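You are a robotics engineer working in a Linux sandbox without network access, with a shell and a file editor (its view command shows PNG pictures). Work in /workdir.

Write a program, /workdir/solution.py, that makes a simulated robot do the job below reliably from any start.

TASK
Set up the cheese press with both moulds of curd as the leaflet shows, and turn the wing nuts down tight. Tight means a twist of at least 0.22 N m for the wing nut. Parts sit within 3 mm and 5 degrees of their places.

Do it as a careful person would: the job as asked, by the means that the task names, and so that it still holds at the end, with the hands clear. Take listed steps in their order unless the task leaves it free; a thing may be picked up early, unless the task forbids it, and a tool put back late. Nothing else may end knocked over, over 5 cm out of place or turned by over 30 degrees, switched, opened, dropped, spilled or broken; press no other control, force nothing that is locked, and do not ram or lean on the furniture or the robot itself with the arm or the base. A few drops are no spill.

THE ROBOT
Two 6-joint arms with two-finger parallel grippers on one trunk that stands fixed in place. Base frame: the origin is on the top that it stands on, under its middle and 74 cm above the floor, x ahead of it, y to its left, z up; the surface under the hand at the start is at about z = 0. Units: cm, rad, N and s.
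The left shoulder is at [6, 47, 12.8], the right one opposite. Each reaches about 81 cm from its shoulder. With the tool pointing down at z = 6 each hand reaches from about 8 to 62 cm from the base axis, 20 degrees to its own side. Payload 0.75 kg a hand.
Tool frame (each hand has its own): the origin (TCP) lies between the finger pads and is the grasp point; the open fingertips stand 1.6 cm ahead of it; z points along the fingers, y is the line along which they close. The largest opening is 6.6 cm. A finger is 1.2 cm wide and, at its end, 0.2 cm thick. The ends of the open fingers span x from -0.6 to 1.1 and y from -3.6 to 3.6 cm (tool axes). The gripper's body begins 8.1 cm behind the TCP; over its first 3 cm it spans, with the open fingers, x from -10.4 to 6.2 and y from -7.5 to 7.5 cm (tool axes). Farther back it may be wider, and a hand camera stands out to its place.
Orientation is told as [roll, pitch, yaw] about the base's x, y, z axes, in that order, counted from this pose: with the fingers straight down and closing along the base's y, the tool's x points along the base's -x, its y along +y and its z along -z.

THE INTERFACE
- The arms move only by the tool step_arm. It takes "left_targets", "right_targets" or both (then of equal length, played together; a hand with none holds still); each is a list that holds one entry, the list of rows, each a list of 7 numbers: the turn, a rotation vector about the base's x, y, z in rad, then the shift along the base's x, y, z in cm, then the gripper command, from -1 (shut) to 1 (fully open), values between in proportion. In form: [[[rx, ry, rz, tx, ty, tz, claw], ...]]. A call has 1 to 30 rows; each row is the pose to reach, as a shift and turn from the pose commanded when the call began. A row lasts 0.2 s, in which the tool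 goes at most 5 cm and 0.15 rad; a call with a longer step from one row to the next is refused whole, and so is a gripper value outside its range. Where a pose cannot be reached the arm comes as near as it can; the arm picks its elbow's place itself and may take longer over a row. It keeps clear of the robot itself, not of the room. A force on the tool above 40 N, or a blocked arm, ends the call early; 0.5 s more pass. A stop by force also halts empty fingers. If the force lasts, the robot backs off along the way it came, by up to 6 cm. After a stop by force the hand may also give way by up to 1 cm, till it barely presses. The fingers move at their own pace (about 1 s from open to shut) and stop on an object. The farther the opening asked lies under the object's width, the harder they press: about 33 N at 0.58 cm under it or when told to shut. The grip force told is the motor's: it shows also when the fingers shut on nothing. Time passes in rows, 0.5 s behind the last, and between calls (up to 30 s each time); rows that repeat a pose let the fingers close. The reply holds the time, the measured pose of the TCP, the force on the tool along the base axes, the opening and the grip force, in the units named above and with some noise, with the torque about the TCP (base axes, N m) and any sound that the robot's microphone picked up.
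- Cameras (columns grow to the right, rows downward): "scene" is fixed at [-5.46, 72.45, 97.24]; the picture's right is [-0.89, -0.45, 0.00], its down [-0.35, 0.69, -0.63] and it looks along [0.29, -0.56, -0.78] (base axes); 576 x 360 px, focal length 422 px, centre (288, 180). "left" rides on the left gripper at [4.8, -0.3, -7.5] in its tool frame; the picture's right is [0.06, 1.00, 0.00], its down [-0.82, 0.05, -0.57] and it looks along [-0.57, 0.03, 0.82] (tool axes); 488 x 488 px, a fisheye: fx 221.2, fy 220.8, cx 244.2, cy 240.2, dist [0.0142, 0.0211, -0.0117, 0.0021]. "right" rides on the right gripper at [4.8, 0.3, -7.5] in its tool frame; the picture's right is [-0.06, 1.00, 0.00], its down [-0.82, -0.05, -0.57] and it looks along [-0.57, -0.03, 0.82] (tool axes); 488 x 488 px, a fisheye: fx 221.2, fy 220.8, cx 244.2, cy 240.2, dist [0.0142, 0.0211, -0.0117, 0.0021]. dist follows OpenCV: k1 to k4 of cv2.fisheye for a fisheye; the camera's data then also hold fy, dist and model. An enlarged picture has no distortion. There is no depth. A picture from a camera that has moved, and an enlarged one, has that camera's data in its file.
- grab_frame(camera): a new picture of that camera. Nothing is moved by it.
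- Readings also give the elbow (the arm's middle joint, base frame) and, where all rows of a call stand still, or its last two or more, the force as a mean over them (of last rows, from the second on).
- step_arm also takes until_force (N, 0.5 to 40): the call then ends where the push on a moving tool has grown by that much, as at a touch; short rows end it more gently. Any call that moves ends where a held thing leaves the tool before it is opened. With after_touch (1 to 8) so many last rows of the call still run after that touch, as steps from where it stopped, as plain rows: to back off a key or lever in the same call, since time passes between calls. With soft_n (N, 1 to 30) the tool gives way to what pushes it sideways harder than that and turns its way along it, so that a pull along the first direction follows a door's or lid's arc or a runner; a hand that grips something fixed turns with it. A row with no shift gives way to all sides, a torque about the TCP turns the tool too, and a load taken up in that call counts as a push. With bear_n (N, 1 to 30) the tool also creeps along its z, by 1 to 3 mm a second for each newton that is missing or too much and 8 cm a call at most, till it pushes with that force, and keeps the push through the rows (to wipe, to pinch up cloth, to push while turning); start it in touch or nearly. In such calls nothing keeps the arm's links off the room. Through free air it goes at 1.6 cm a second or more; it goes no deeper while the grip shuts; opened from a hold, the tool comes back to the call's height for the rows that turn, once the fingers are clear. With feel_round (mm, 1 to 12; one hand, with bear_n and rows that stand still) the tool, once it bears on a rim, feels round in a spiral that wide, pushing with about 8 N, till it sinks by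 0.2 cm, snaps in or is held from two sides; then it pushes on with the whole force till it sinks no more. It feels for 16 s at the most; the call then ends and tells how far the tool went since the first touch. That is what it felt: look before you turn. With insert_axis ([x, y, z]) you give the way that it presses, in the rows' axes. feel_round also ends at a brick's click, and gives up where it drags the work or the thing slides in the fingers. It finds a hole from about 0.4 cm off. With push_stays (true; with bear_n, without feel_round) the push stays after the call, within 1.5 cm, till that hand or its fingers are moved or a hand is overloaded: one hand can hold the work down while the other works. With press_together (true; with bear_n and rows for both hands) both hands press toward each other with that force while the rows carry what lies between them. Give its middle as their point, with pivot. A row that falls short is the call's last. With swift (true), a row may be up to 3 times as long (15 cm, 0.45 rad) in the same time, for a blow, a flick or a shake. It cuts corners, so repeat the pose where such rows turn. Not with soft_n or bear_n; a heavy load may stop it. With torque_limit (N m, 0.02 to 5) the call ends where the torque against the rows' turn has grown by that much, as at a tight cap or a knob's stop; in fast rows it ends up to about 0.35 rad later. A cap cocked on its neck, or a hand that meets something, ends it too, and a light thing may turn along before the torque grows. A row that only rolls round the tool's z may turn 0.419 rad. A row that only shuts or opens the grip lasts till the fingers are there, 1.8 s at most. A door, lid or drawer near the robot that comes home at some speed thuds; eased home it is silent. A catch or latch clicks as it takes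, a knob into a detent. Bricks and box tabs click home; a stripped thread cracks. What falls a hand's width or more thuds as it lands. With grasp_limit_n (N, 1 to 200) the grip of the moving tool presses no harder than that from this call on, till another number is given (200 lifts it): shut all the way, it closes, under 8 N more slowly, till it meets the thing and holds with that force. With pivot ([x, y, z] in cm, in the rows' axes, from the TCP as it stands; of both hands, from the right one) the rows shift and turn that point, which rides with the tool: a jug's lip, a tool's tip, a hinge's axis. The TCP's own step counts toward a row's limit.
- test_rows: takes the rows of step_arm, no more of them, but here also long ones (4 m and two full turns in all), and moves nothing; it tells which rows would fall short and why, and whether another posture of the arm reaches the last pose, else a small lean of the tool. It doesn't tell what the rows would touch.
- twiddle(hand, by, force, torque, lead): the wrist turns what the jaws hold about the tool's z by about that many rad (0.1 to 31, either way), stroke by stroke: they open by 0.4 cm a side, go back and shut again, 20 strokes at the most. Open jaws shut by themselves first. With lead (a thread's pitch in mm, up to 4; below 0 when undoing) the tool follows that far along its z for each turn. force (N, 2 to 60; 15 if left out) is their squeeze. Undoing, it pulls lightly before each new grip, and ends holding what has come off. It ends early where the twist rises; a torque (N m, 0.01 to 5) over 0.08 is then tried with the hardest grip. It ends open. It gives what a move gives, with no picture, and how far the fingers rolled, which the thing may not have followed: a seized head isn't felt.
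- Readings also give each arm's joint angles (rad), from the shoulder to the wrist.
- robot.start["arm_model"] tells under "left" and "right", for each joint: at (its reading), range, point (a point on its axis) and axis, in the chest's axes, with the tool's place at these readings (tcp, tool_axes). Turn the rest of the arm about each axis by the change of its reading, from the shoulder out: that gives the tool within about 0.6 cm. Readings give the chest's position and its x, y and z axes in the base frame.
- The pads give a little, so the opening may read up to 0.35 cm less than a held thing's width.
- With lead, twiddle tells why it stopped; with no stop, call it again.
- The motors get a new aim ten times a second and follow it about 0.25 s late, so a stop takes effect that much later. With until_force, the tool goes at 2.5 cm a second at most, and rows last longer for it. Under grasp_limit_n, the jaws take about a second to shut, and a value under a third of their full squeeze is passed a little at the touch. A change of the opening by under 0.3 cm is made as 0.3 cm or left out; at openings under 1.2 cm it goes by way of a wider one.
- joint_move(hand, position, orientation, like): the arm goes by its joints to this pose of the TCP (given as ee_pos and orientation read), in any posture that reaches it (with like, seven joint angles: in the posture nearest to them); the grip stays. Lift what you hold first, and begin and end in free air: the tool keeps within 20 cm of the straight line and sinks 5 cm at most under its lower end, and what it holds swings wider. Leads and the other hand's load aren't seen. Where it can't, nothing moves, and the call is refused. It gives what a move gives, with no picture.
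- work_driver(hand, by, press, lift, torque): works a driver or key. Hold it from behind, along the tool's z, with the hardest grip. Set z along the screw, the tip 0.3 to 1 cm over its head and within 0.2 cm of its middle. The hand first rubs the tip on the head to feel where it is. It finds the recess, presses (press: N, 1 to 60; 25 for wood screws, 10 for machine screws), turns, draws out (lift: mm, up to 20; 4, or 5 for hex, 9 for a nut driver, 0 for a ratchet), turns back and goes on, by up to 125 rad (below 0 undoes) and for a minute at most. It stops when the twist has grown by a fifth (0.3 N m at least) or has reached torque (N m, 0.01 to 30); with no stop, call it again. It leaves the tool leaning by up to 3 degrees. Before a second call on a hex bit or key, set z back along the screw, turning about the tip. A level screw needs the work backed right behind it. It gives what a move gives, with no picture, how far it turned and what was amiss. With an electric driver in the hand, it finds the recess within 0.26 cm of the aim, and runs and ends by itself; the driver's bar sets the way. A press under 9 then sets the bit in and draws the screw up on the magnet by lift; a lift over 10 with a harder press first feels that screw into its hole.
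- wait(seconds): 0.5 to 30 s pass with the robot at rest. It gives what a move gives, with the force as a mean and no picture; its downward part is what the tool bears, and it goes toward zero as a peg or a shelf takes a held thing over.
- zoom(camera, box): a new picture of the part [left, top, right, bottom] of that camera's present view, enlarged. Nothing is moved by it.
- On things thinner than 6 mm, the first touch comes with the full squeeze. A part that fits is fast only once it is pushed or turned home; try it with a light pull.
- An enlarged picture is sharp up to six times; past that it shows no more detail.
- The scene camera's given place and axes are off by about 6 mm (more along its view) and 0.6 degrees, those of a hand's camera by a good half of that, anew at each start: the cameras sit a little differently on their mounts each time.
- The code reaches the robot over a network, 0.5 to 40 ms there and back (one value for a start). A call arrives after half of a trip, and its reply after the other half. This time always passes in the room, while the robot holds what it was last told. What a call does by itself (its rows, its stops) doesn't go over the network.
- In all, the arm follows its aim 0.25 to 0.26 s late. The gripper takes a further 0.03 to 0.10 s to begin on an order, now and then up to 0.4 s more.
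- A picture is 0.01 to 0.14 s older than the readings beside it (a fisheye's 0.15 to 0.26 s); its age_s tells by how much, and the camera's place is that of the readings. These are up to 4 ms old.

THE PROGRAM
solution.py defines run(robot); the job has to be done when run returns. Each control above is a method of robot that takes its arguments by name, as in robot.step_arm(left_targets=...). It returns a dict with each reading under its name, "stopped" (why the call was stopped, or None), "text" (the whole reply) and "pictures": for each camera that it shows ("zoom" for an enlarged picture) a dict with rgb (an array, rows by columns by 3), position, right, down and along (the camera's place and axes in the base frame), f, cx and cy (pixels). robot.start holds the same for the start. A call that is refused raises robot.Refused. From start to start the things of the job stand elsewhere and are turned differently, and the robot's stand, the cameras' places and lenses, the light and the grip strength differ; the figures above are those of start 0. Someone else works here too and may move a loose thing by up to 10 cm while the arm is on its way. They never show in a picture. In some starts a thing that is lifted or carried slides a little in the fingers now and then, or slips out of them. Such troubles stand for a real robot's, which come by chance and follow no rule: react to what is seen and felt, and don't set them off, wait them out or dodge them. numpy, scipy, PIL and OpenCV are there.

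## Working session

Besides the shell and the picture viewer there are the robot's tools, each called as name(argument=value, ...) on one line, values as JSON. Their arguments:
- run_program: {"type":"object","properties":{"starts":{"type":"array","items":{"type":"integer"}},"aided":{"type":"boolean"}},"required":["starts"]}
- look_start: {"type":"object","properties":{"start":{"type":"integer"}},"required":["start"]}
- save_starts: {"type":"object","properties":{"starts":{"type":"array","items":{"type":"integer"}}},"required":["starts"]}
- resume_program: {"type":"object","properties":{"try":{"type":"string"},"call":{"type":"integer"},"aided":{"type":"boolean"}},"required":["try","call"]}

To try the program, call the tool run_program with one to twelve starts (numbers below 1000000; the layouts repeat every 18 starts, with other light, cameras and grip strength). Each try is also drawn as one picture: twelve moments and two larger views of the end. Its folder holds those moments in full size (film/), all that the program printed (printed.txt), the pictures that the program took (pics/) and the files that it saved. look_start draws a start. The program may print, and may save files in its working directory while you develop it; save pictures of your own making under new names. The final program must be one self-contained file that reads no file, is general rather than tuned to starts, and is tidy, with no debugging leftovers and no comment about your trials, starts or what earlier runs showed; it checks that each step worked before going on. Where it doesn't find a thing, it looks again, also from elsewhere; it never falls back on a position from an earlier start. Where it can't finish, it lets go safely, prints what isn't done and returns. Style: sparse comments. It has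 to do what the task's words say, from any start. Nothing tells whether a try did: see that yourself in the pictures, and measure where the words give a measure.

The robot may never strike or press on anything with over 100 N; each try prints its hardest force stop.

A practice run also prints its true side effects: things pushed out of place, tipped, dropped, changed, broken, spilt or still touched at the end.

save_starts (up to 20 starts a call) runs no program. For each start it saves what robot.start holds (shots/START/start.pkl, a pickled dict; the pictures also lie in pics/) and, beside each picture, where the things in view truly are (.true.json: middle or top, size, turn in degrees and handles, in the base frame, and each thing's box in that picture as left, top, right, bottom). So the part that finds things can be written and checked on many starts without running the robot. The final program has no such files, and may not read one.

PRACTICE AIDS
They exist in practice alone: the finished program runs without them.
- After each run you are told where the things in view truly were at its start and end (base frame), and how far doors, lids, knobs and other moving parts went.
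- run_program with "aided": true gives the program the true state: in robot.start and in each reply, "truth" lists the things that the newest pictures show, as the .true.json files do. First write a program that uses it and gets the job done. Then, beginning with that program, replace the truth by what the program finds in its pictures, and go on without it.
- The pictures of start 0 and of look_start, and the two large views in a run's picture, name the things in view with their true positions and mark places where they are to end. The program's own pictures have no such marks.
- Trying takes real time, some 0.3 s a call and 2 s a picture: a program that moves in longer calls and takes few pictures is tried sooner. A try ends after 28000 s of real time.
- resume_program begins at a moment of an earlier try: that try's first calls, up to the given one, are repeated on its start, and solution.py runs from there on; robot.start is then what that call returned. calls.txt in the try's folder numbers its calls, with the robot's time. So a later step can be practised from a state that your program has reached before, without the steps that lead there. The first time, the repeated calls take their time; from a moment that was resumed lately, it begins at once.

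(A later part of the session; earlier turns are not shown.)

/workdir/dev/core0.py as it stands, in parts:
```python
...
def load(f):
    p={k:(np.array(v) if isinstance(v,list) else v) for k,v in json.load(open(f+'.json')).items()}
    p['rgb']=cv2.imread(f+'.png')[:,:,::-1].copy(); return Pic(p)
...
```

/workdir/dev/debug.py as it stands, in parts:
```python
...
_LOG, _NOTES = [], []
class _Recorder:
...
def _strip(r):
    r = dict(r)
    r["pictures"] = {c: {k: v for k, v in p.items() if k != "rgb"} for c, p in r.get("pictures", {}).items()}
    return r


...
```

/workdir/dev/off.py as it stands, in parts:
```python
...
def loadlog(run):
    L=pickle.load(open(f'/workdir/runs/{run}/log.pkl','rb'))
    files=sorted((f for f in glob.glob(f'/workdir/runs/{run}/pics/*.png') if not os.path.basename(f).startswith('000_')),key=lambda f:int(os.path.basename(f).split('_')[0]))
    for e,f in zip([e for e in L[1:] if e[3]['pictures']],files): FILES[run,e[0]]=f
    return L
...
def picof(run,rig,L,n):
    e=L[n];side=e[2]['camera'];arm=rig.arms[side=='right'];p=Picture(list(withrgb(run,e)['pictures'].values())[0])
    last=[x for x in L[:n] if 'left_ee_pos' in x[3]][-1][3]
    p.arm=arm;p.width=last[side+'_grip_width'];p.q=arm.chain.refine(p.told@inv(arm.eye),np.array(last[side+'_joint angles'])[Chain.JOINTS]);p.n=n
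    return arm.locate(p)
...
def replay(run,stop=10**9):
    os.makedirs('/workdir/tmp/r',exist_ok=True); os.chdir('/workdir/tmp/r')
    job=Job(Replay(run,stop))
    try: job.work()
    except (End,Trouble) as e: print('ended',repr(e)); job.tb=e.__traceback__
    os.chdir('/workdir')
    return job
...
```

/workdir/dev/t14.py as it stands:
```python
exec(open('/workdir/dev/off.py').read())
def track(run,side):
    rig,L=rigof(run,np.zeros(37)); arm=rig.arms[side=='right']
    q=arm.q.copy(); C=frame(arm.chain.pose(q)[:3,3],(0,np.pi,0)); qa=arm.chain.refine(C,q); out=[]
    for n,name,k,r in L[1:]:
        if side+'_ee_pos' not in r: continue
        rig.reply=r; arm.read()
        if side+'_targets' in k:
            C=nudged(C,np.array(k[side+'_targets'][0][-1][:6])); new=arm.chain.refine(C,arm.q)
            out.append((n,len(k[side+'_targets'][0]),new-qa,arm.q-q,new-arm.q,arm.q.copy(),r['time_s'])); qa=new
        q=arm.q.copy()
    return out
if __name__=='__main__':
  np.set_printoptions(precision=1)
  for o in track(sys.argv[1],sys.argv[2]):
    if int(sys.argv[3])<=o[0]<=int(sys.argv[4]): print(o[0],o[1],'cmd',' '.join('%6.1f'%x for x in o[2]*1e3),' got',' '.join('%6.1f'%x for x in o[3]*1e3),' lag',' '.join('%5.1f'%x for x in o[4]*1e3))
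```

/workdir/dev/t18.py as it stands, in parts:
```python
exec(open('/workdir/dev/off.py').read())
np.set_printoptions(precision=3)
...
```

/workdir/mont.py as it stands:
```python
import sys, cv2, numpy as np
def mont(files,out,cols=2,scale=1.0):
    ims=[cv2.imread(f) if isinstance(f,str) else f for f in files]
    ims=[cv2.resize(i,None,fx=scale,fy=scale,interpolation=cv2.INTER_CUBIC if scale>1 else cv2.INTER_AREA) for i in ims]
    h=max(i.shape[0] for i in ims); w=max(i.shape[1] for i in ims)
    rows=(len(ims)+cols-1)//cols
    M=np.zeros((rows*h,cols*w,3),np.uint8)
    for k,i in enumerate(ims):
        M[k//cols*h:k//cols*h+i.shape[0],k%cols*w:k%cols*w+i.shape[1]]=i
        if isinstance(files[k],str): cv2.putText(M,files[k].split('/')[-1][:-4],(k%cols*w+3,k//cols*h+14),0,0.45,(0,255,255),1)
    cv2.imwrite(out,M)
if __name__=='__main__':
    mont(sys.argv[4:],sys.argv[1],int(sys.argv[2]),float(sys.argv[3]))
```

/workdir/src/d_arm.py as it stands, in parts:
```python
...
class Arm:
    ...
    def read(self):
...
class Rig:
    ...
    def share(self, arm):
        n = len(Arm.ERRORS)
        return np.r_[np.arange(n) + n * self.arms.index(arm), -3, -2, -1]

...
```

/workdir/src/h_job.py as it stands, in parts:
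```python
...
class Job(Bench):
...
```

View /workdir/runs/014_start0/film.png

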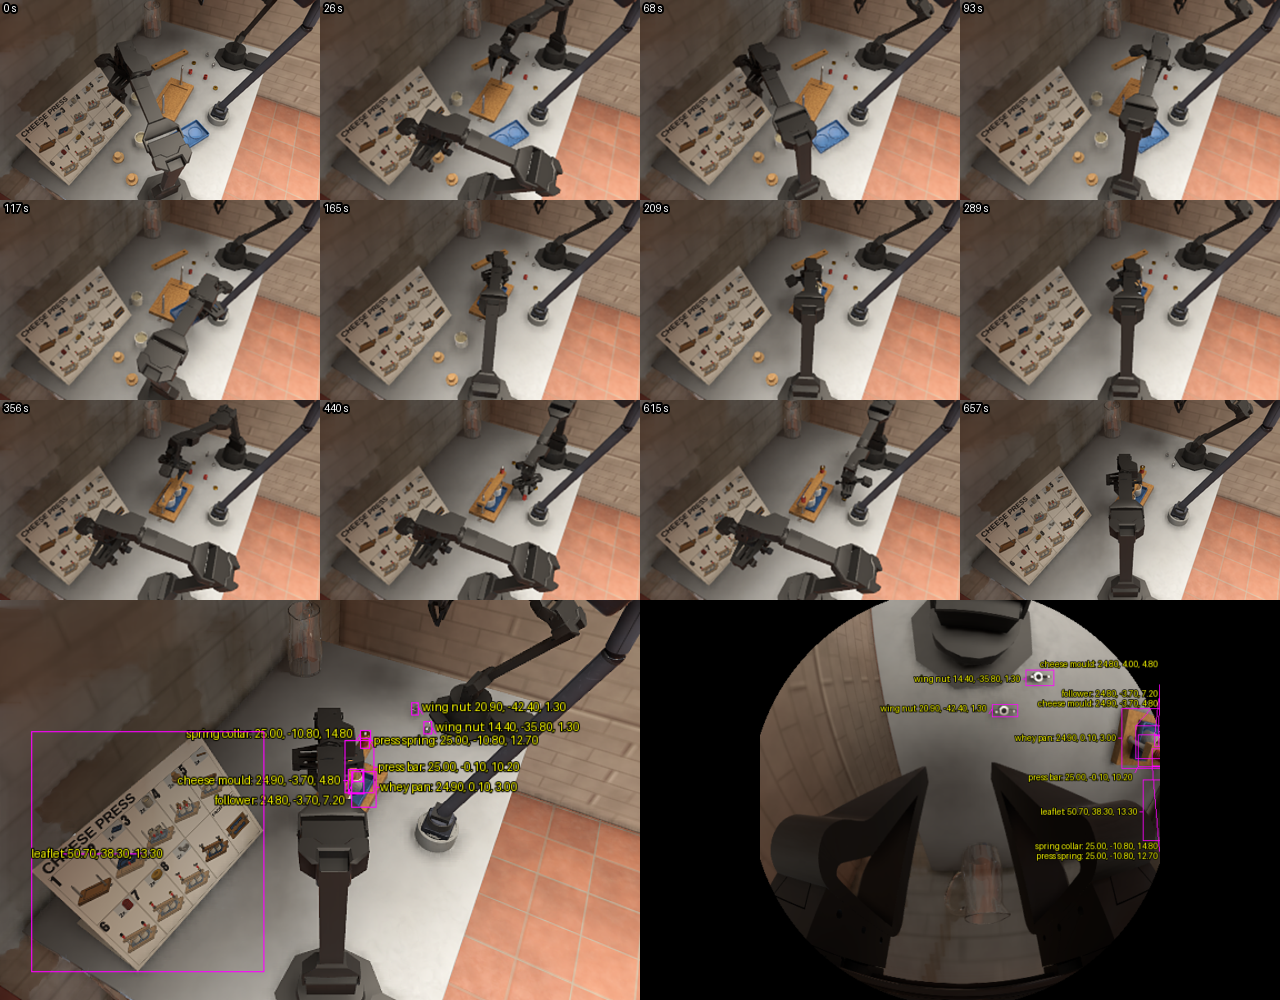

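```bash
cd /workdir && awk -F'[][]' '($2>=188 && $2<=209) || ($2>=269 && $2<=310) || ($2>=337 && $2<=361)' runs/014_start0/notes.txt | cut -c1-200; python - <<'E'
import pickle
L=pickle.load(open('/workdir/runs/014_start0/log.pkl','rb'))
for n in (427,491): print(L[n][3]['text'][-600:]); print(L[n][3].get('right_ee_pos'))
E
```

```text
[188] seat mould 0.85 47 [-0.05 -0.05 -0.06]
[189]  close 1.00 47 [-0.    0.03 -0.02]
[190]   settle 19.40 [-0.   -0.   -0.   -0.14  0.15 -0.65] [0.   0.   0.   3.2  4.87 1.18]
[191]   settle 32.32 [-0.01 -0.01 -0.    0.02 -0.13 -0.66] [ 0.    0.    0.    0.   -8.5   8.25]
[192]   settle 5.62 [-0.   -0.01 -0.01 -0.01  0.07 -0.76] [ 0.   0.   0.   0.   0.  -7.3]
[193]   settle 27.65 [ 0.01 -0.01 -0.   -0.03  0.26 -0.65] [ 0.    0.    0.   -2.89  7.32  0.  ]
[194]   settle 6.26 [-0.   -0.01 -0.    0.02  0.06 -0.68] [  0.     0.     0.     0.     0.   -13.42]
[195]   settle 19.39 [-0.01 -0.01  0.01 -0.01 -0.08 -0.71] [ 0.    0.    0.    0.   -6.15 17.39]
[196]   settle 15.85 [-0.   -0.   -0.01 -0.16  0.04 -0.74] [0.  0.  0.  5.4 0.  0. ]
[197]   settle 8.07 [-0.   -0.   -0.01 -0.1   0.06 -0.75] [0.   0.   0.   3.04 0.   0.  ]
[199] entry 2.10 [0.13 0.68 0.63] [-0.08 -0.21  2.25] [-0.2 -0.1  0.1]
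[200] entry 2.10 [0.6  0.78 0.62] [-0.1  -0.11  1.88] [-1.4  2.  -0.1]
[202]   down 1.37 [-0.14  0.05  0.9 ] [ 1.2 -1.4  0.8] 
[203]   down 0.87 [-0.1   0.13  0.04] [ 2.8 -4.8  1.7] 
[204]   down 0.37 [-0.11  0.18 -0.11] [ 1.9 -1.2  9. ] 
[205]   down -0.13 [-0.12  0.14 -0.12] [ 1.1 -1.4 14.2] 
[206]   down -0.63 [-0.11  0.09 -0.13] [ 1.3 -1.8 16.2] 
[269] seat press 0.73 26 [-0.02  0.01  0.  ]
[270]   settle 12.77 [ 0.01 -0.    0.   -0.21 -0.15  0.05] [  0.    -0.    40.78   5.71 -26.63   0.  ]
[271]   settle 1.14 [ 0.02 -0.01  0.    0.04 -0.09  1.05] [ 0.   -0.    0.   -3.36  0.    0.  ]
[272] entry 6.92 [-0.24  0.43 -0.11] [-0.05  0.07  6.62] [ 1.8  4.4 -0.4]
[274]   down 6.12 [-0.03  0.15  6.16] [ 2.5  5.7 -0.4] 
[275]   down 5.70 [-0.05  0.12  5.84] [3.1 5.8 0.1] 
[275]   settle 21.00 [ 0.   -0.01  0.    0.05 -0.12 -0.74] [  0.    -0.    40.38  -4.27 -31.96  -2.66]
[276]   settle 8.72 [ 0.01 -0.    0.   -0.09  0.06  0.56] [ 0.   -0.    0.    4.85  0.   -2.35]
[277]   settle 6.33 [ 0.01 -0.    0.   -0.07  0.06  0.54] [ 0.   -0.    0.    3.9   0.   -2.21]
[278]   settle 0.55 [ 0.01 -0.    0.    0.01  0.01  0.49] [ 0. -0.  0.  0.  0.  0.]
[279] entry 5.10 [-0.41  0.27 -0.07] [-0.02 -0.01  4.63] [ 2.7  4.1 -3.4]
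[281]   down 4.12 [-0.02 -0.02  4.68] [4.4 7.1 2. ] 
[285] hold bar 3.57 0.91 77 [0.15 0.67 0.1 ] [-0.01 -0.   -0.01]
[286] seat press 0.80 25 [-0.03 -0.01  0.  ]
[287]   settle 16.07 [ 0.01 -0.   -0.   -0.12 -0.22 -0.4 ] [  0.    -0.    51.71   0.   -33.94   2.24]
[288]   settle 8.24 [ 0.03 -0.01 -0.    0.06  0.15  1.18] [ 0.   -0.    0.    0.   -9.33  1.82]
[289]   settle 1.85 [ 0.01 -0.01 -0.   -0.01 -0.11  1.19] [ 0.   -0.    0.   -1.89  3.28  1.73]
[290] entry 6.92 [0.17 0.19 0.09] [-0.    0.06  6.88] [-0.5  0.4 -2.1]
[291] entry 6.92 [0.3  0.19 0.07] [0.02 0.13 6.58] [-0.2 -0.1 -1.6]
[293]   down 6.08 [-0.02  0.    5.69] [ 2.1  4.7 -0.3] 
[294]   down 5.70 [-0.02 -0.07  4.97] [1.8 5.5 0.1] 
[294]   settle 5.32 [ 0.01 -0.01 -0.    0.02  0.07  0.13] [ 0.   -0.    0.    0.   -3.87  0.  ]
[295]   settle 0.96 [ 0.   -0.01  0.    0.02 -0.    0.18] [ 0. -0.  0.  0.  0.  0.]
[296] entry 5.10 [-0.3   0.34 -0.04] [ 0.04 -0.03  4.59] [-0.2 -0.4 -4.4]
[298]   down 4.09 [ 0.04 -0.01  3.83] [3.3 7.7 1.8] 
[299]   down 3.59 [ 0.05 -0.01  3.02] [2.5 7.9 2.1] 
[300]   down 3.09 [ 0.06 -0.01  2.3 ] [ 5.6 12.3  1.6] 
[301]   down 2.59 [0.06 0.   2.04] [ 4.5 12.7  2.6] 
[302]   down 2.09 [ 0.06 -0.02  1.35] [ 5.6 15.   2.9] 
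[303]   down 1.59 [ 0.07 -0.04  0.57] [ 7.2 15.9  2.9] 
[304]   down 1.09 [ 0.08 -0.06  0.1 ] [ 5.6 18.3  3. ] 
[305]   down 0.59 [ 0.07 -0.1  -0.04] [ 7.2 17.7  7.6] 
[306]   down 0.09 [ 0.08 -0.1  -0.06] [ 6.  15.7 11.3] 
[307]   down -0.41 [ 0.08 -0.1  -0.07] [ 5.3 14.  13.7] 
[337] entry 4.92 [-0.71  0.29 -0.03] [-0.07 -0.08  4.44] [ 1.1  1.3 -1.5]
[339]   down 3.94 [ 0.01 -0.19  4.01] [2.3 2.1 1. ] 
[340]   down 3.70 [-0.07 -0.33  3.81] [0.2 1.7 1. ] 
[340]   settle 70.18 [ 0.01 -0.    0.    0.07  0.33 -0.71] [  0.     0.     0.     4.03 -13.36   0.  ]
[341]   settle 5.58 [-0.   -0.    0.    0.03 -0.05 -0.52] [ 0.    0.    0.   -2.15  0.   -1.5 ]
[342]   settle 3.57 [-0.   -0.    0.    0.01 -0.02 -0.51] [ 0.    0.    0.    0.    0.   -5.01]
[343]   settle 2.87 [-0.   -0.    0.    0.01 -0.01 -0.51] [ 0.    0.    0.    0.    0.   -4.37]
[344]   settle 2.52 [-0.   -0.   -0.   -0.01  0.01 -0.5 ] [0.   0.   0.   0.   0.   3.06]
[345]   settle 4.38 [ 0.    0.   -0.   -0.05  0.04 -0.49] [0.   0.   0.   2.57 0.   0.  ]
[346]   settle 4.74 [ 0.    0.    0.   -0.04  0.05 -0.49] [0.   0.   0.   2.75 0.   0.  ]
[347]   settle 11.88 [-0.   -0.01  0.    0.12  0.05 -0.51] [ 0.    0.    0.   -3.74 -3.79 -2.07]
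[349] entry 3.10 [-0.36  0.28  0.01] [0.08 0.01 3.05] [-0.8  0.9  0.3]
[350] entry 3.10 [-1.03  0.57  0.03] [ 0.06 -0.05  2.59] [-0.4 -1.  -0.2]
[352]   down 2.09 [ 0.03 -0.1   1.77] [1.4 0.5 0.9] 
[353]   down 1.59 [ 0.03 -0.11  1.05] [0.7 2.9 2.2] 
[354]   down 1.09 [ 0.05 -0.09  0.38] [1.  1.8 1.2] 
[355]   down 0.59 [ 0.04 -0.09 -0.18] [2.2 3.6 7.1] 
[356]   down 0.09 [ 0.03 -0.11 -0.45] [ 1.8  2.2 12.2] 
[357]   down -0.41 [ 0.04 -0.09 -0.47] [ 0.7  0.9 16.3] 
[358]   down -0.70 [ 0.06 -0.07 -0.49] [ 0.8 -0.8 18.8] 
rist_force: [0.0, 0.2, 0.0]
right_mean force: [0.2, 0.2, 0.12]
right_torque: [-0.04, -0.01, 0.01]
right_grip_width: 3.07
right_finger_force: 0.1
right_joint angles: [-0.187, -0.625, 0.0, 1.927, 0.04, 1.904, -0.188]
right_elbow: [-6.5, -44.6, 40.59]
left joints allow a turn about the tool's z of: [2.967, -2.967]
the left tool went since the first touch: [0.08, -0.2, -3.53]
chest position: [-0.01, -0.0, 12.81]
chest axes: [[1.0, 0.0, 0.0], [0.0, 1.0, 0.0], [0.0, 0.0, 1.0]]
stopped in row 2 (left hand): it sank and bears again, or is held from two sides; the commanded pose is now the measured one
[20.8, -49.01, 28.68]
6.52, 44.02, 40.5]
right_ee_pos: [23.98, -24.42, 16.2]
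right_orientation: [0.075, 0.01, 1.611]
right_wrist_force: [-0.9, -1.3, -1.0]
right_torque: [-0.01, -0.05, -0.05]
right_grip_width: 0.0
right_finger_force: 23.2
right_joint angles: [0.866, -0.166, 0.0, 1.981, 0.049, 1.386, -0.756]
right_elbow: [6.6, -46.31, 43.4]
right joints allow a turn about the tool's z of: [3.665, -2.269]
chest position: [-0.01, -0.0, 12.81]
chest axes: [[1.0, 0.0, 0.0], [0.0, 1.0, 0.0], [0.0, 0.0, 1.0]]
heard: thud
stopped in row 9 (right hand): the held thing left the tool; the commanded pose is now the measured one
[23.98, -24.42, 16.2]
```

```bash
cd /workdir && python mont.py tmp/a.png 4 0.8 $(for n in 0265_hold 0269_seat 0311_placed 0317_confirm 0327_hold 0331_seat 0332_close 0362_placed 0448_hold 0453_close 0472_placed 0089_seat; do echo runs/014_start0/s$n.jpg; done)
```

```text
(no output)
```

View /workdir/tmp/a.png

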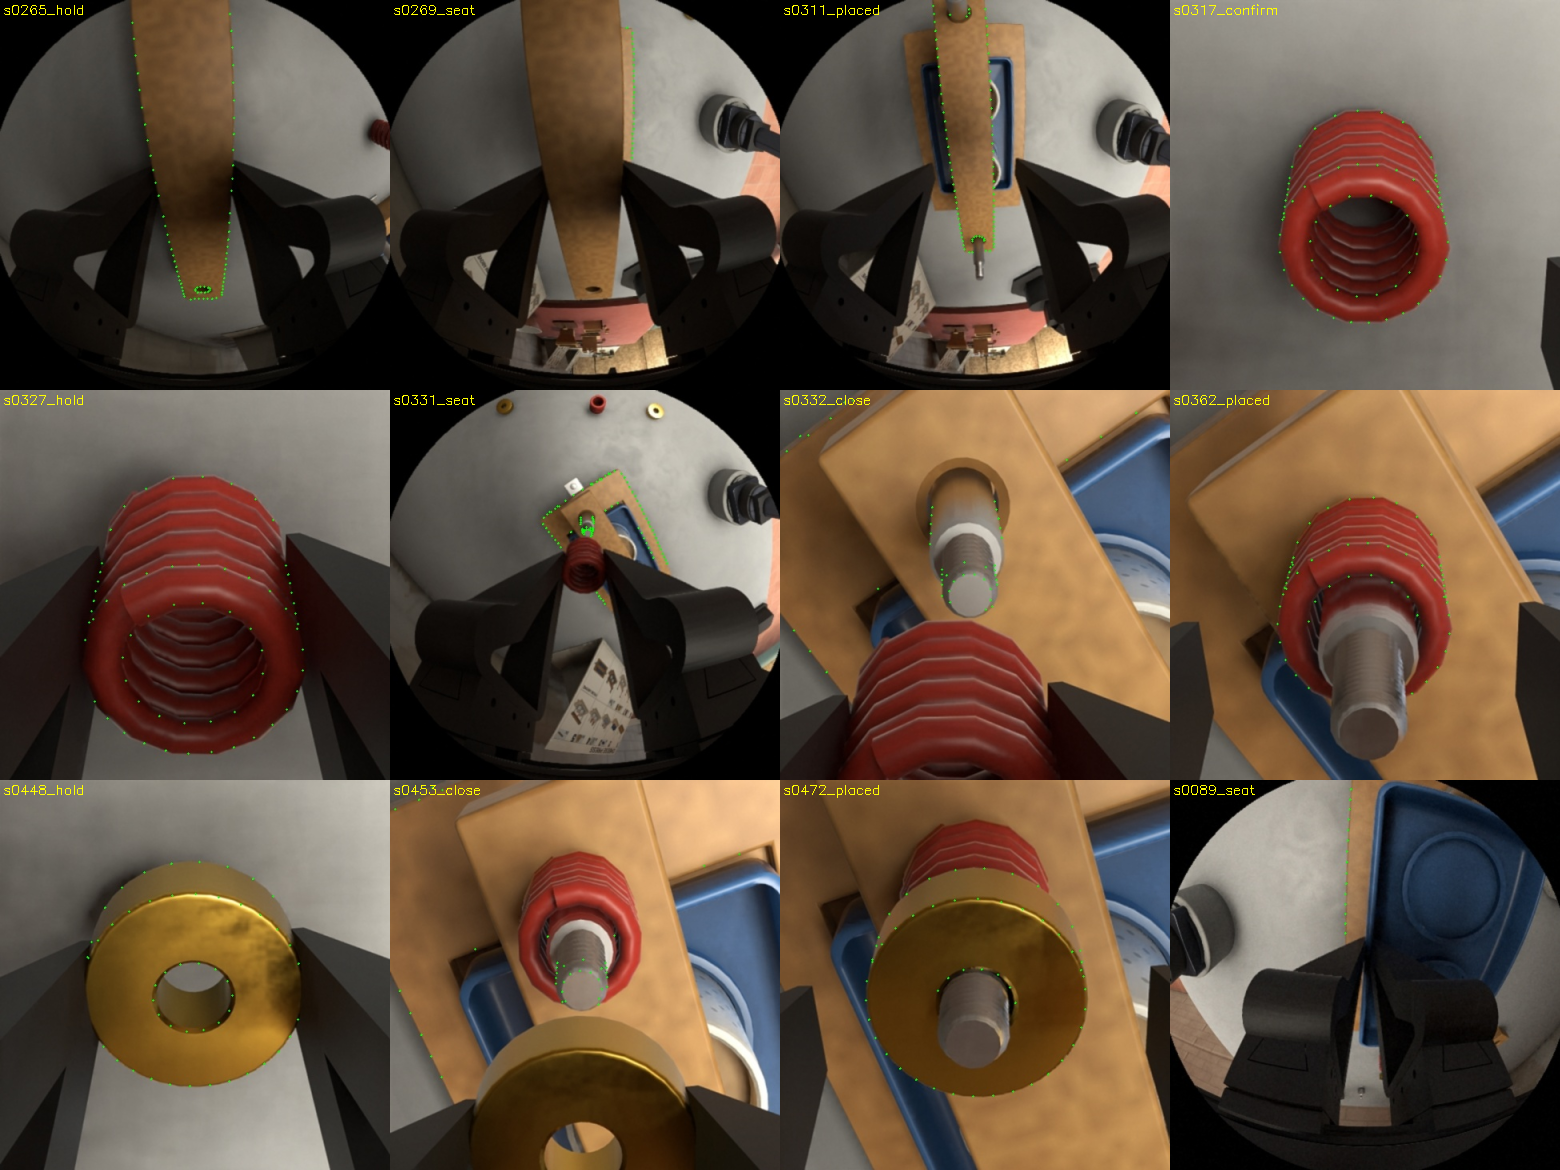

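```bash
cd /workdir && python dev/t14.py 014_start0 right 266 310 2>&1 | cut -c1-170 | head -50; python - <<'E'
import pickle
L=pickle.load(open('/workdir/runs/014_start0/log.pkl','rb'))
for n in (267,272,279,296,304): print(L[n][3].get('right_joint angles'),L[n][3].get('right_ee_pos'))
E
```

```text
266 4 cmd    7.1 -117.5 -158.7    1.1  278.6   -1.3  got    3.2 -119.7 -152.5   -0.3  268.1    1.9  lag   3.1 -20.9 -15.6   3.1  -7.6  -1.0
267 11 cmd  659.0  497.0 -1065.2   -1.8  585.9  181.3  got  659.3  491.8 -1080.1    1.5  592.3  169.5  lag   2.8 -15.8  -0.7  -0.2 -14.0  10.8
270 3 cmd    1.2  -71.4  202.7    5.4 -139.1   12.3  got   -0.4  -48.5  194.5    2.9 -140.5   12.0  lag   4.4 -38.8   7.5   2.3 -12.7  11.1
271 2 cmd    0.0   -1.6   43.5    5.7  -30.9    0.1  got    0.7   -5.5   43.9    7.6  -29.4    0.5  lag   3.7 -34.9   7.1   0.4 -14.2  10.7
272 5 cmd   -0.0  -18.9   -2.3    0.0    0.9    0.0  got   -0.1  -14.3   -0.9    0.5   -0.4    1.3  lag   3.8 -39.4   5.7  -0.2 -12.9   9.5
274 2 cmd   -0.1   -4.0   26.0   -0.1  -23.0   -0.5  got    0.5   -1.4   17.8   -0.5  -18.7   -0.1  lag   3.2 -42.0  13.9   0.3 -17.2   9.1
275 2 cmd   -0.0   -2.8   18.9   -0.1  -16.1   -0.4  got   -0.0   -5.0   19.6    0.1  -15.6    0.6  lag   3.2 -39.8  13.2   0.1 -17.6   8.1
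276 2 cmd   -0.1   -1.4   44.1   -5.9  -32.7   -8.7  got   -0.5   -3.1   48.8   -8.1  -39.0   -0.6  lag   3.6 -38.1   8.4   2.3 -11.4   0.0
277 2 cmd   -0.0    0.0    0.0    5.2   -0.0   -2.3  got    0.3   -0.4    0.0    0.2    0.3    0.1  lag   3.2 -37.7   8.4   7.2 -11.7  -2.4
278 2 cmd   -0.0    0.0   -0.0    4.0    0.0   -2.2  got    0.4   -0.6   -0.6    3.4   -0.2   -0.7  lag   2.8 -37.1   8.9   7.8 -11.4  -3.8
279 2 cmd   -0.0   -9.9   -1.1    0.0    0.5    0.0  got   -0.4   -0.3   -0.2    1.1    0.1   -0.1  lag   3.2 -46.7   8.0   6.8 -11.1  -3.7
281 2 cmd   -0.0   -2.0   27.8   -0.0  -23.1   -0.3  got   -0.0  -15.9   25.0    0.2  -23.8   -0.4  lag   3.2 -32.9  10.7   6.6 -10.4  -3.5
282 2 cmd    0.0   -0.0    0.0   -0.0   -1.1   -0.0  got   -0.1   -1.2    1.9    0.3   -1.9   -0.1  lag   3.3 -31.7   8.9   6.3  -9.6  -3.4
283 4 cmd    1.6   41.3 -170.6   -4.3  138.5   -0.2  got    1.1   16.0 -148.4   -0.4  135.5   -2.9  lag   3.8  -6.3 -13.3   2.4  -6.7  -0.7
284 2 cmd   -2.5   54.1 -168.6   -1.8  118.6    9.6  got   -0.1   64.5 -187.0    1.6  125.7    1.5  lag   1.4 -16.7   5.2  -1.0 -13.8   7.3
287 3 cmd   -9.4  -79.7  210.5    7.8 -150.2  -12.0  got   -3.0  -47.1  189.8    1.8 -143.0   -5.3  lag  -5.1 -49.2  25.8   5.0 -21.0   0.6
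288 2 cmd    0.2   -1.4   53.8   -0.4  -34.6    8.9  got   -0.1   -9.4   69.9    1.1  -40.1    0.4  lag  -4.8 -41.3   9.7   3.5 -15.5   9.1
289 2 cmd    0.0   -0.1    0.5   -0.1  -15.0    1.8  got   -0.8   -1.3    2.0    3.7  -14.4   -0.5  lag  -4.0 -40.1   8.2  -0.3 -16.1  11.4
290 5 cmd   -0.0  -25.9   -3.6    0.0    1.5    0.1  got   -0.6  -14.9  -13.1    1.2   11.4   -0.1  lag  -3.3 -51.1  17.7  -1.4 -26.0  11.5
291 3 cmd    0.0   28.9    4.1   -0.0   -1.7   -0.1  got   -0.2   -0.4   10.6    0.9  -12.3    0.1  lag  -3.1 -21.9  11.3  -2.3 -15.4  11.3
293 2 cmd   -0.1  -13.5   34.7    0.0  -23.7   -1.1  got    0.2   -1.2   32.2   -1.3  -22.0    0.1  lag  -3.4 -34.2  13.8  -1.0 -17.0  10.2
294 2 cmd   -0.0   -8.7   26.7   -0.1  -17.3   -0.8  got   -0.5    0.4   23.5   -0.2  -17.9   -0.1  lag  -2.9 -43.2  16.9  -0.8 -16.4   9.4
295 2 cmd    0.0   -0.0    0.2   -0.0   -7.9   -0.0  got    0.1   -1.7    4.5    1.2   -7.4    0.7  lag  -3.1 -41.6  12.7  -2.0 -17.0   8.7
296 2 cmd    0.0   20.4    2.2   -0.0   -1.0   -0.0  got   -0.8   -0.6   12.0   -1.3  -11.1   -0.6  lag  -2.3 -20.5   2.9  -0.7  -6.8   9.2
298 2 cmd   -0.1   -5.0   35.2   -0.0  -22.8   -0.9  got    0.1   -0.5   26.2   -0.2  -25.8    1.0  lag  -2.5 -25.1  11.9  -0.5  -3.8   7.3
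299 2 cmd   -0.1   -2.8   26.4   -0.0  -22.5   -0.9  got    0.2   -0.6   28.0   -0.9  -28.1   -1.0  lag  -2.7 -27.3  10.3   0.3   1.7   7.5
300 2 cmd   -0.1   -1.0   28.5   -0.0  -22.3   -0.9  got   -0.1   -1.5   26.5   -0.6  -27.2    1.3  lag  -2.7 -26.8  12.3   0.9   6.6   5.3
301 2 cmd   -0.1    0.9   27.2   -0.0  -22.1   -0.9  got    0.1   -1.0   10.3    0.3  -11.4   -1.6  lag  -2.9 -24.8  29.2   0.6  -4.1   6.0
302 2 cmd   -0.1    1.7   16.2    0.0  -16.5   -0.8  got   -0.8   -1.3   25.3    1.1  -26.1   -4.0  lag  -2.2 -21.8  20.0  -0.5   5.5   9.1
303 2 cmd   -0.1    0.6   25.4    0.0  -21.4   -0.8  got   -0.0   -3.0   31.1   -0.7  -33.7   -1.8  lag  -2.2 -18.2  14.3   0.2  17.8  10.1
304 2 cmd   -0.1    1.0   31.0    0.0  -21.2   -0.8  got   -0.2   -1.3   18.2   -0.4  -20.0    5.6  lag  -2.1 -15.9  27.1   0.7  16.6   3.7
305 2 cmd   -0.1    1.5   18.0    0.0  -19.9   -0.8  got    0.1   -7.6   17.5   -0.4  -17.5   -1.5  lag  -2.3  -6.8  27.6   1.1  14.2   4.3
306 2 cmd   -0.1    2.0   16.9    0.0  -17.3   -0.8  got   -0.2   -6.8   12.4    0.3  -13.5   -0.3  lag  -2.1   2.0  32.1   0.9  10.4   3.8
307 2 cmd   -0.1    2.5   12.5    0.1  -15.0   -0.8  got    0.1   -4.2    7.5   -0.4   -8.4    0.7  lag  -2.2   8.8  37.1   1.4   3.8   2.4
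308 2 cmd   -0.0  -34.7  -11.0    0.0  -17.7    0.0  got    0.1   -8.9   15.1    0.7  -17.0   -0.3  lag  -2.4 -17.0  11.1   0.7   3.1   2.7
309 3 cmd    0.0    0.0   -0.0    0.0    0.0    0.0  got    0.2    0.8    1.2    0.2   16.4   -0.4  lag  -2.6 -17.9   9.9   0.5 -13.3   3.1
310 8 cmd    1.4   18.1 -252.7   -0.4  265.0   10.5  got    0.1    6.8 -233.3   -0.3  256.4    3.4  lag  -1.4  -6.6  -9.5   0.4  -4.7  10.1
[1.162, 0.675, 0.0, 0.611, 0.028, 1.925, -0.428] [25.71, -0.13, 20.99]
[1.162, 0.607, 0.0, 0.848, 0.038, 1.754, -0.414] [25.33, -0.37, 17.58]
[1.162, 0.597, 0.0, 0.934, 0.035, 1.681, -0.415] [25.34, -0.47, 15.58]
[1.159, 0.583, 0.0, 0.956, 0.044, 1.66, -0.422] [25.39, -0.54, 15.54]
[1.157, 0.574, 0.0, 1.122, 0.042, 1.487, -0.422] [25.4, -0.66, 11.04]
```

```bash
cd /workdir && cat >> dev/debug.py <<'E'


_STATES = {}


def keep(job):
    rig, s = job.rig, _LOG[0][3]
    _STATES[len(_LOG) - 1] = _pickle.loads(_pickle.dumps(dict(
        start={k: v for k, v in s.items() if k not in ("truth", "taken", "text")}, state=rig.state, guess=rig.guess, cov=rig.cov, card=job.card,
        reply={k: v for k, v in rig.reply.items() if k.startswith(("left_", "right_"))},
        grey={a.side: g for a, g in job.grey.items()}, active=[a.side for a in job.active],
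        arms=[(a.slack, a.claw, a.hold, None if a.load is None else job.parts.index(a.load)) for a in job.arms],
        parts=[(p.pose, p.found, p.seated) for p in job.parts])))
    _pickle.dump(_STATES, open("states.pkl", "wb"))


def restore(robot, blob):
    import base64
    d = _pickle.loads(base64.b64decode(blob))
    rec = _Recorder(robot)
    start = dict(d["start"])
    start["pictures"] = {c: dict(p, rgb=np.zeros((488, 488, 3), np.uint8)) for c, p in start["pictures"].items()}
    rec.start = start
    _LOG[0] = (0, "start", {}, _strip(start))
    job = Job(rec)
    rig = job.rig
    rig.state, rig.guess, rig.cov, job.card, rig.reply = d["state"], d["guess"], d["cov"], d["card"], d["reply"]
    for a, (slack, claw, hold, load) in zip(job.arms, d["arms"]):
        a.errors, a.slack, a.claw, a.hold = rig.state[rig.share(a)[:-3]], slack, claw, hold
        a.load = None if load is None else job.parts[load]
        a.read()
        if a.side in d["grey"]: job.grey[a] = d["grey"][a.side]
    job.active = [a for a in job.arms if a.side in d["active"]]
    for p, v in zip(job.parts, d["parts"]):
        p.pose, p.found, p.seated = v
    return job
E
cat > dev/blob.py <<'E'
import sys,pickle,base64
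S=pickle.load(open(f'/workdir/runs/{sys.argv[1]}/states.pkl','rb'))
if len(sys.argv)<3: print(list(S))
else: open('/workdir/dev/state.py','w').write('\n_BLOB = '+repr(base64.b64encode(pickle.dumps(S[int(sys.argv[2])])))+'\n')
E
cat > tmp/k.py <<'E'
exec(open('/workdir/dev/off.py').read())
job=replay('014_start0')
job.rig.reply=[e for e in _LOG if 'left_ee_pos' in e[3]][-1][3]
os.chdir('/workdir/runs/014_start0'); keep(job); print(list(_STATES))
E
time python tmp/k.py
```

```text
[557]
real	1m23.894s
user	1m52.991s
sys	0m0.470s
```

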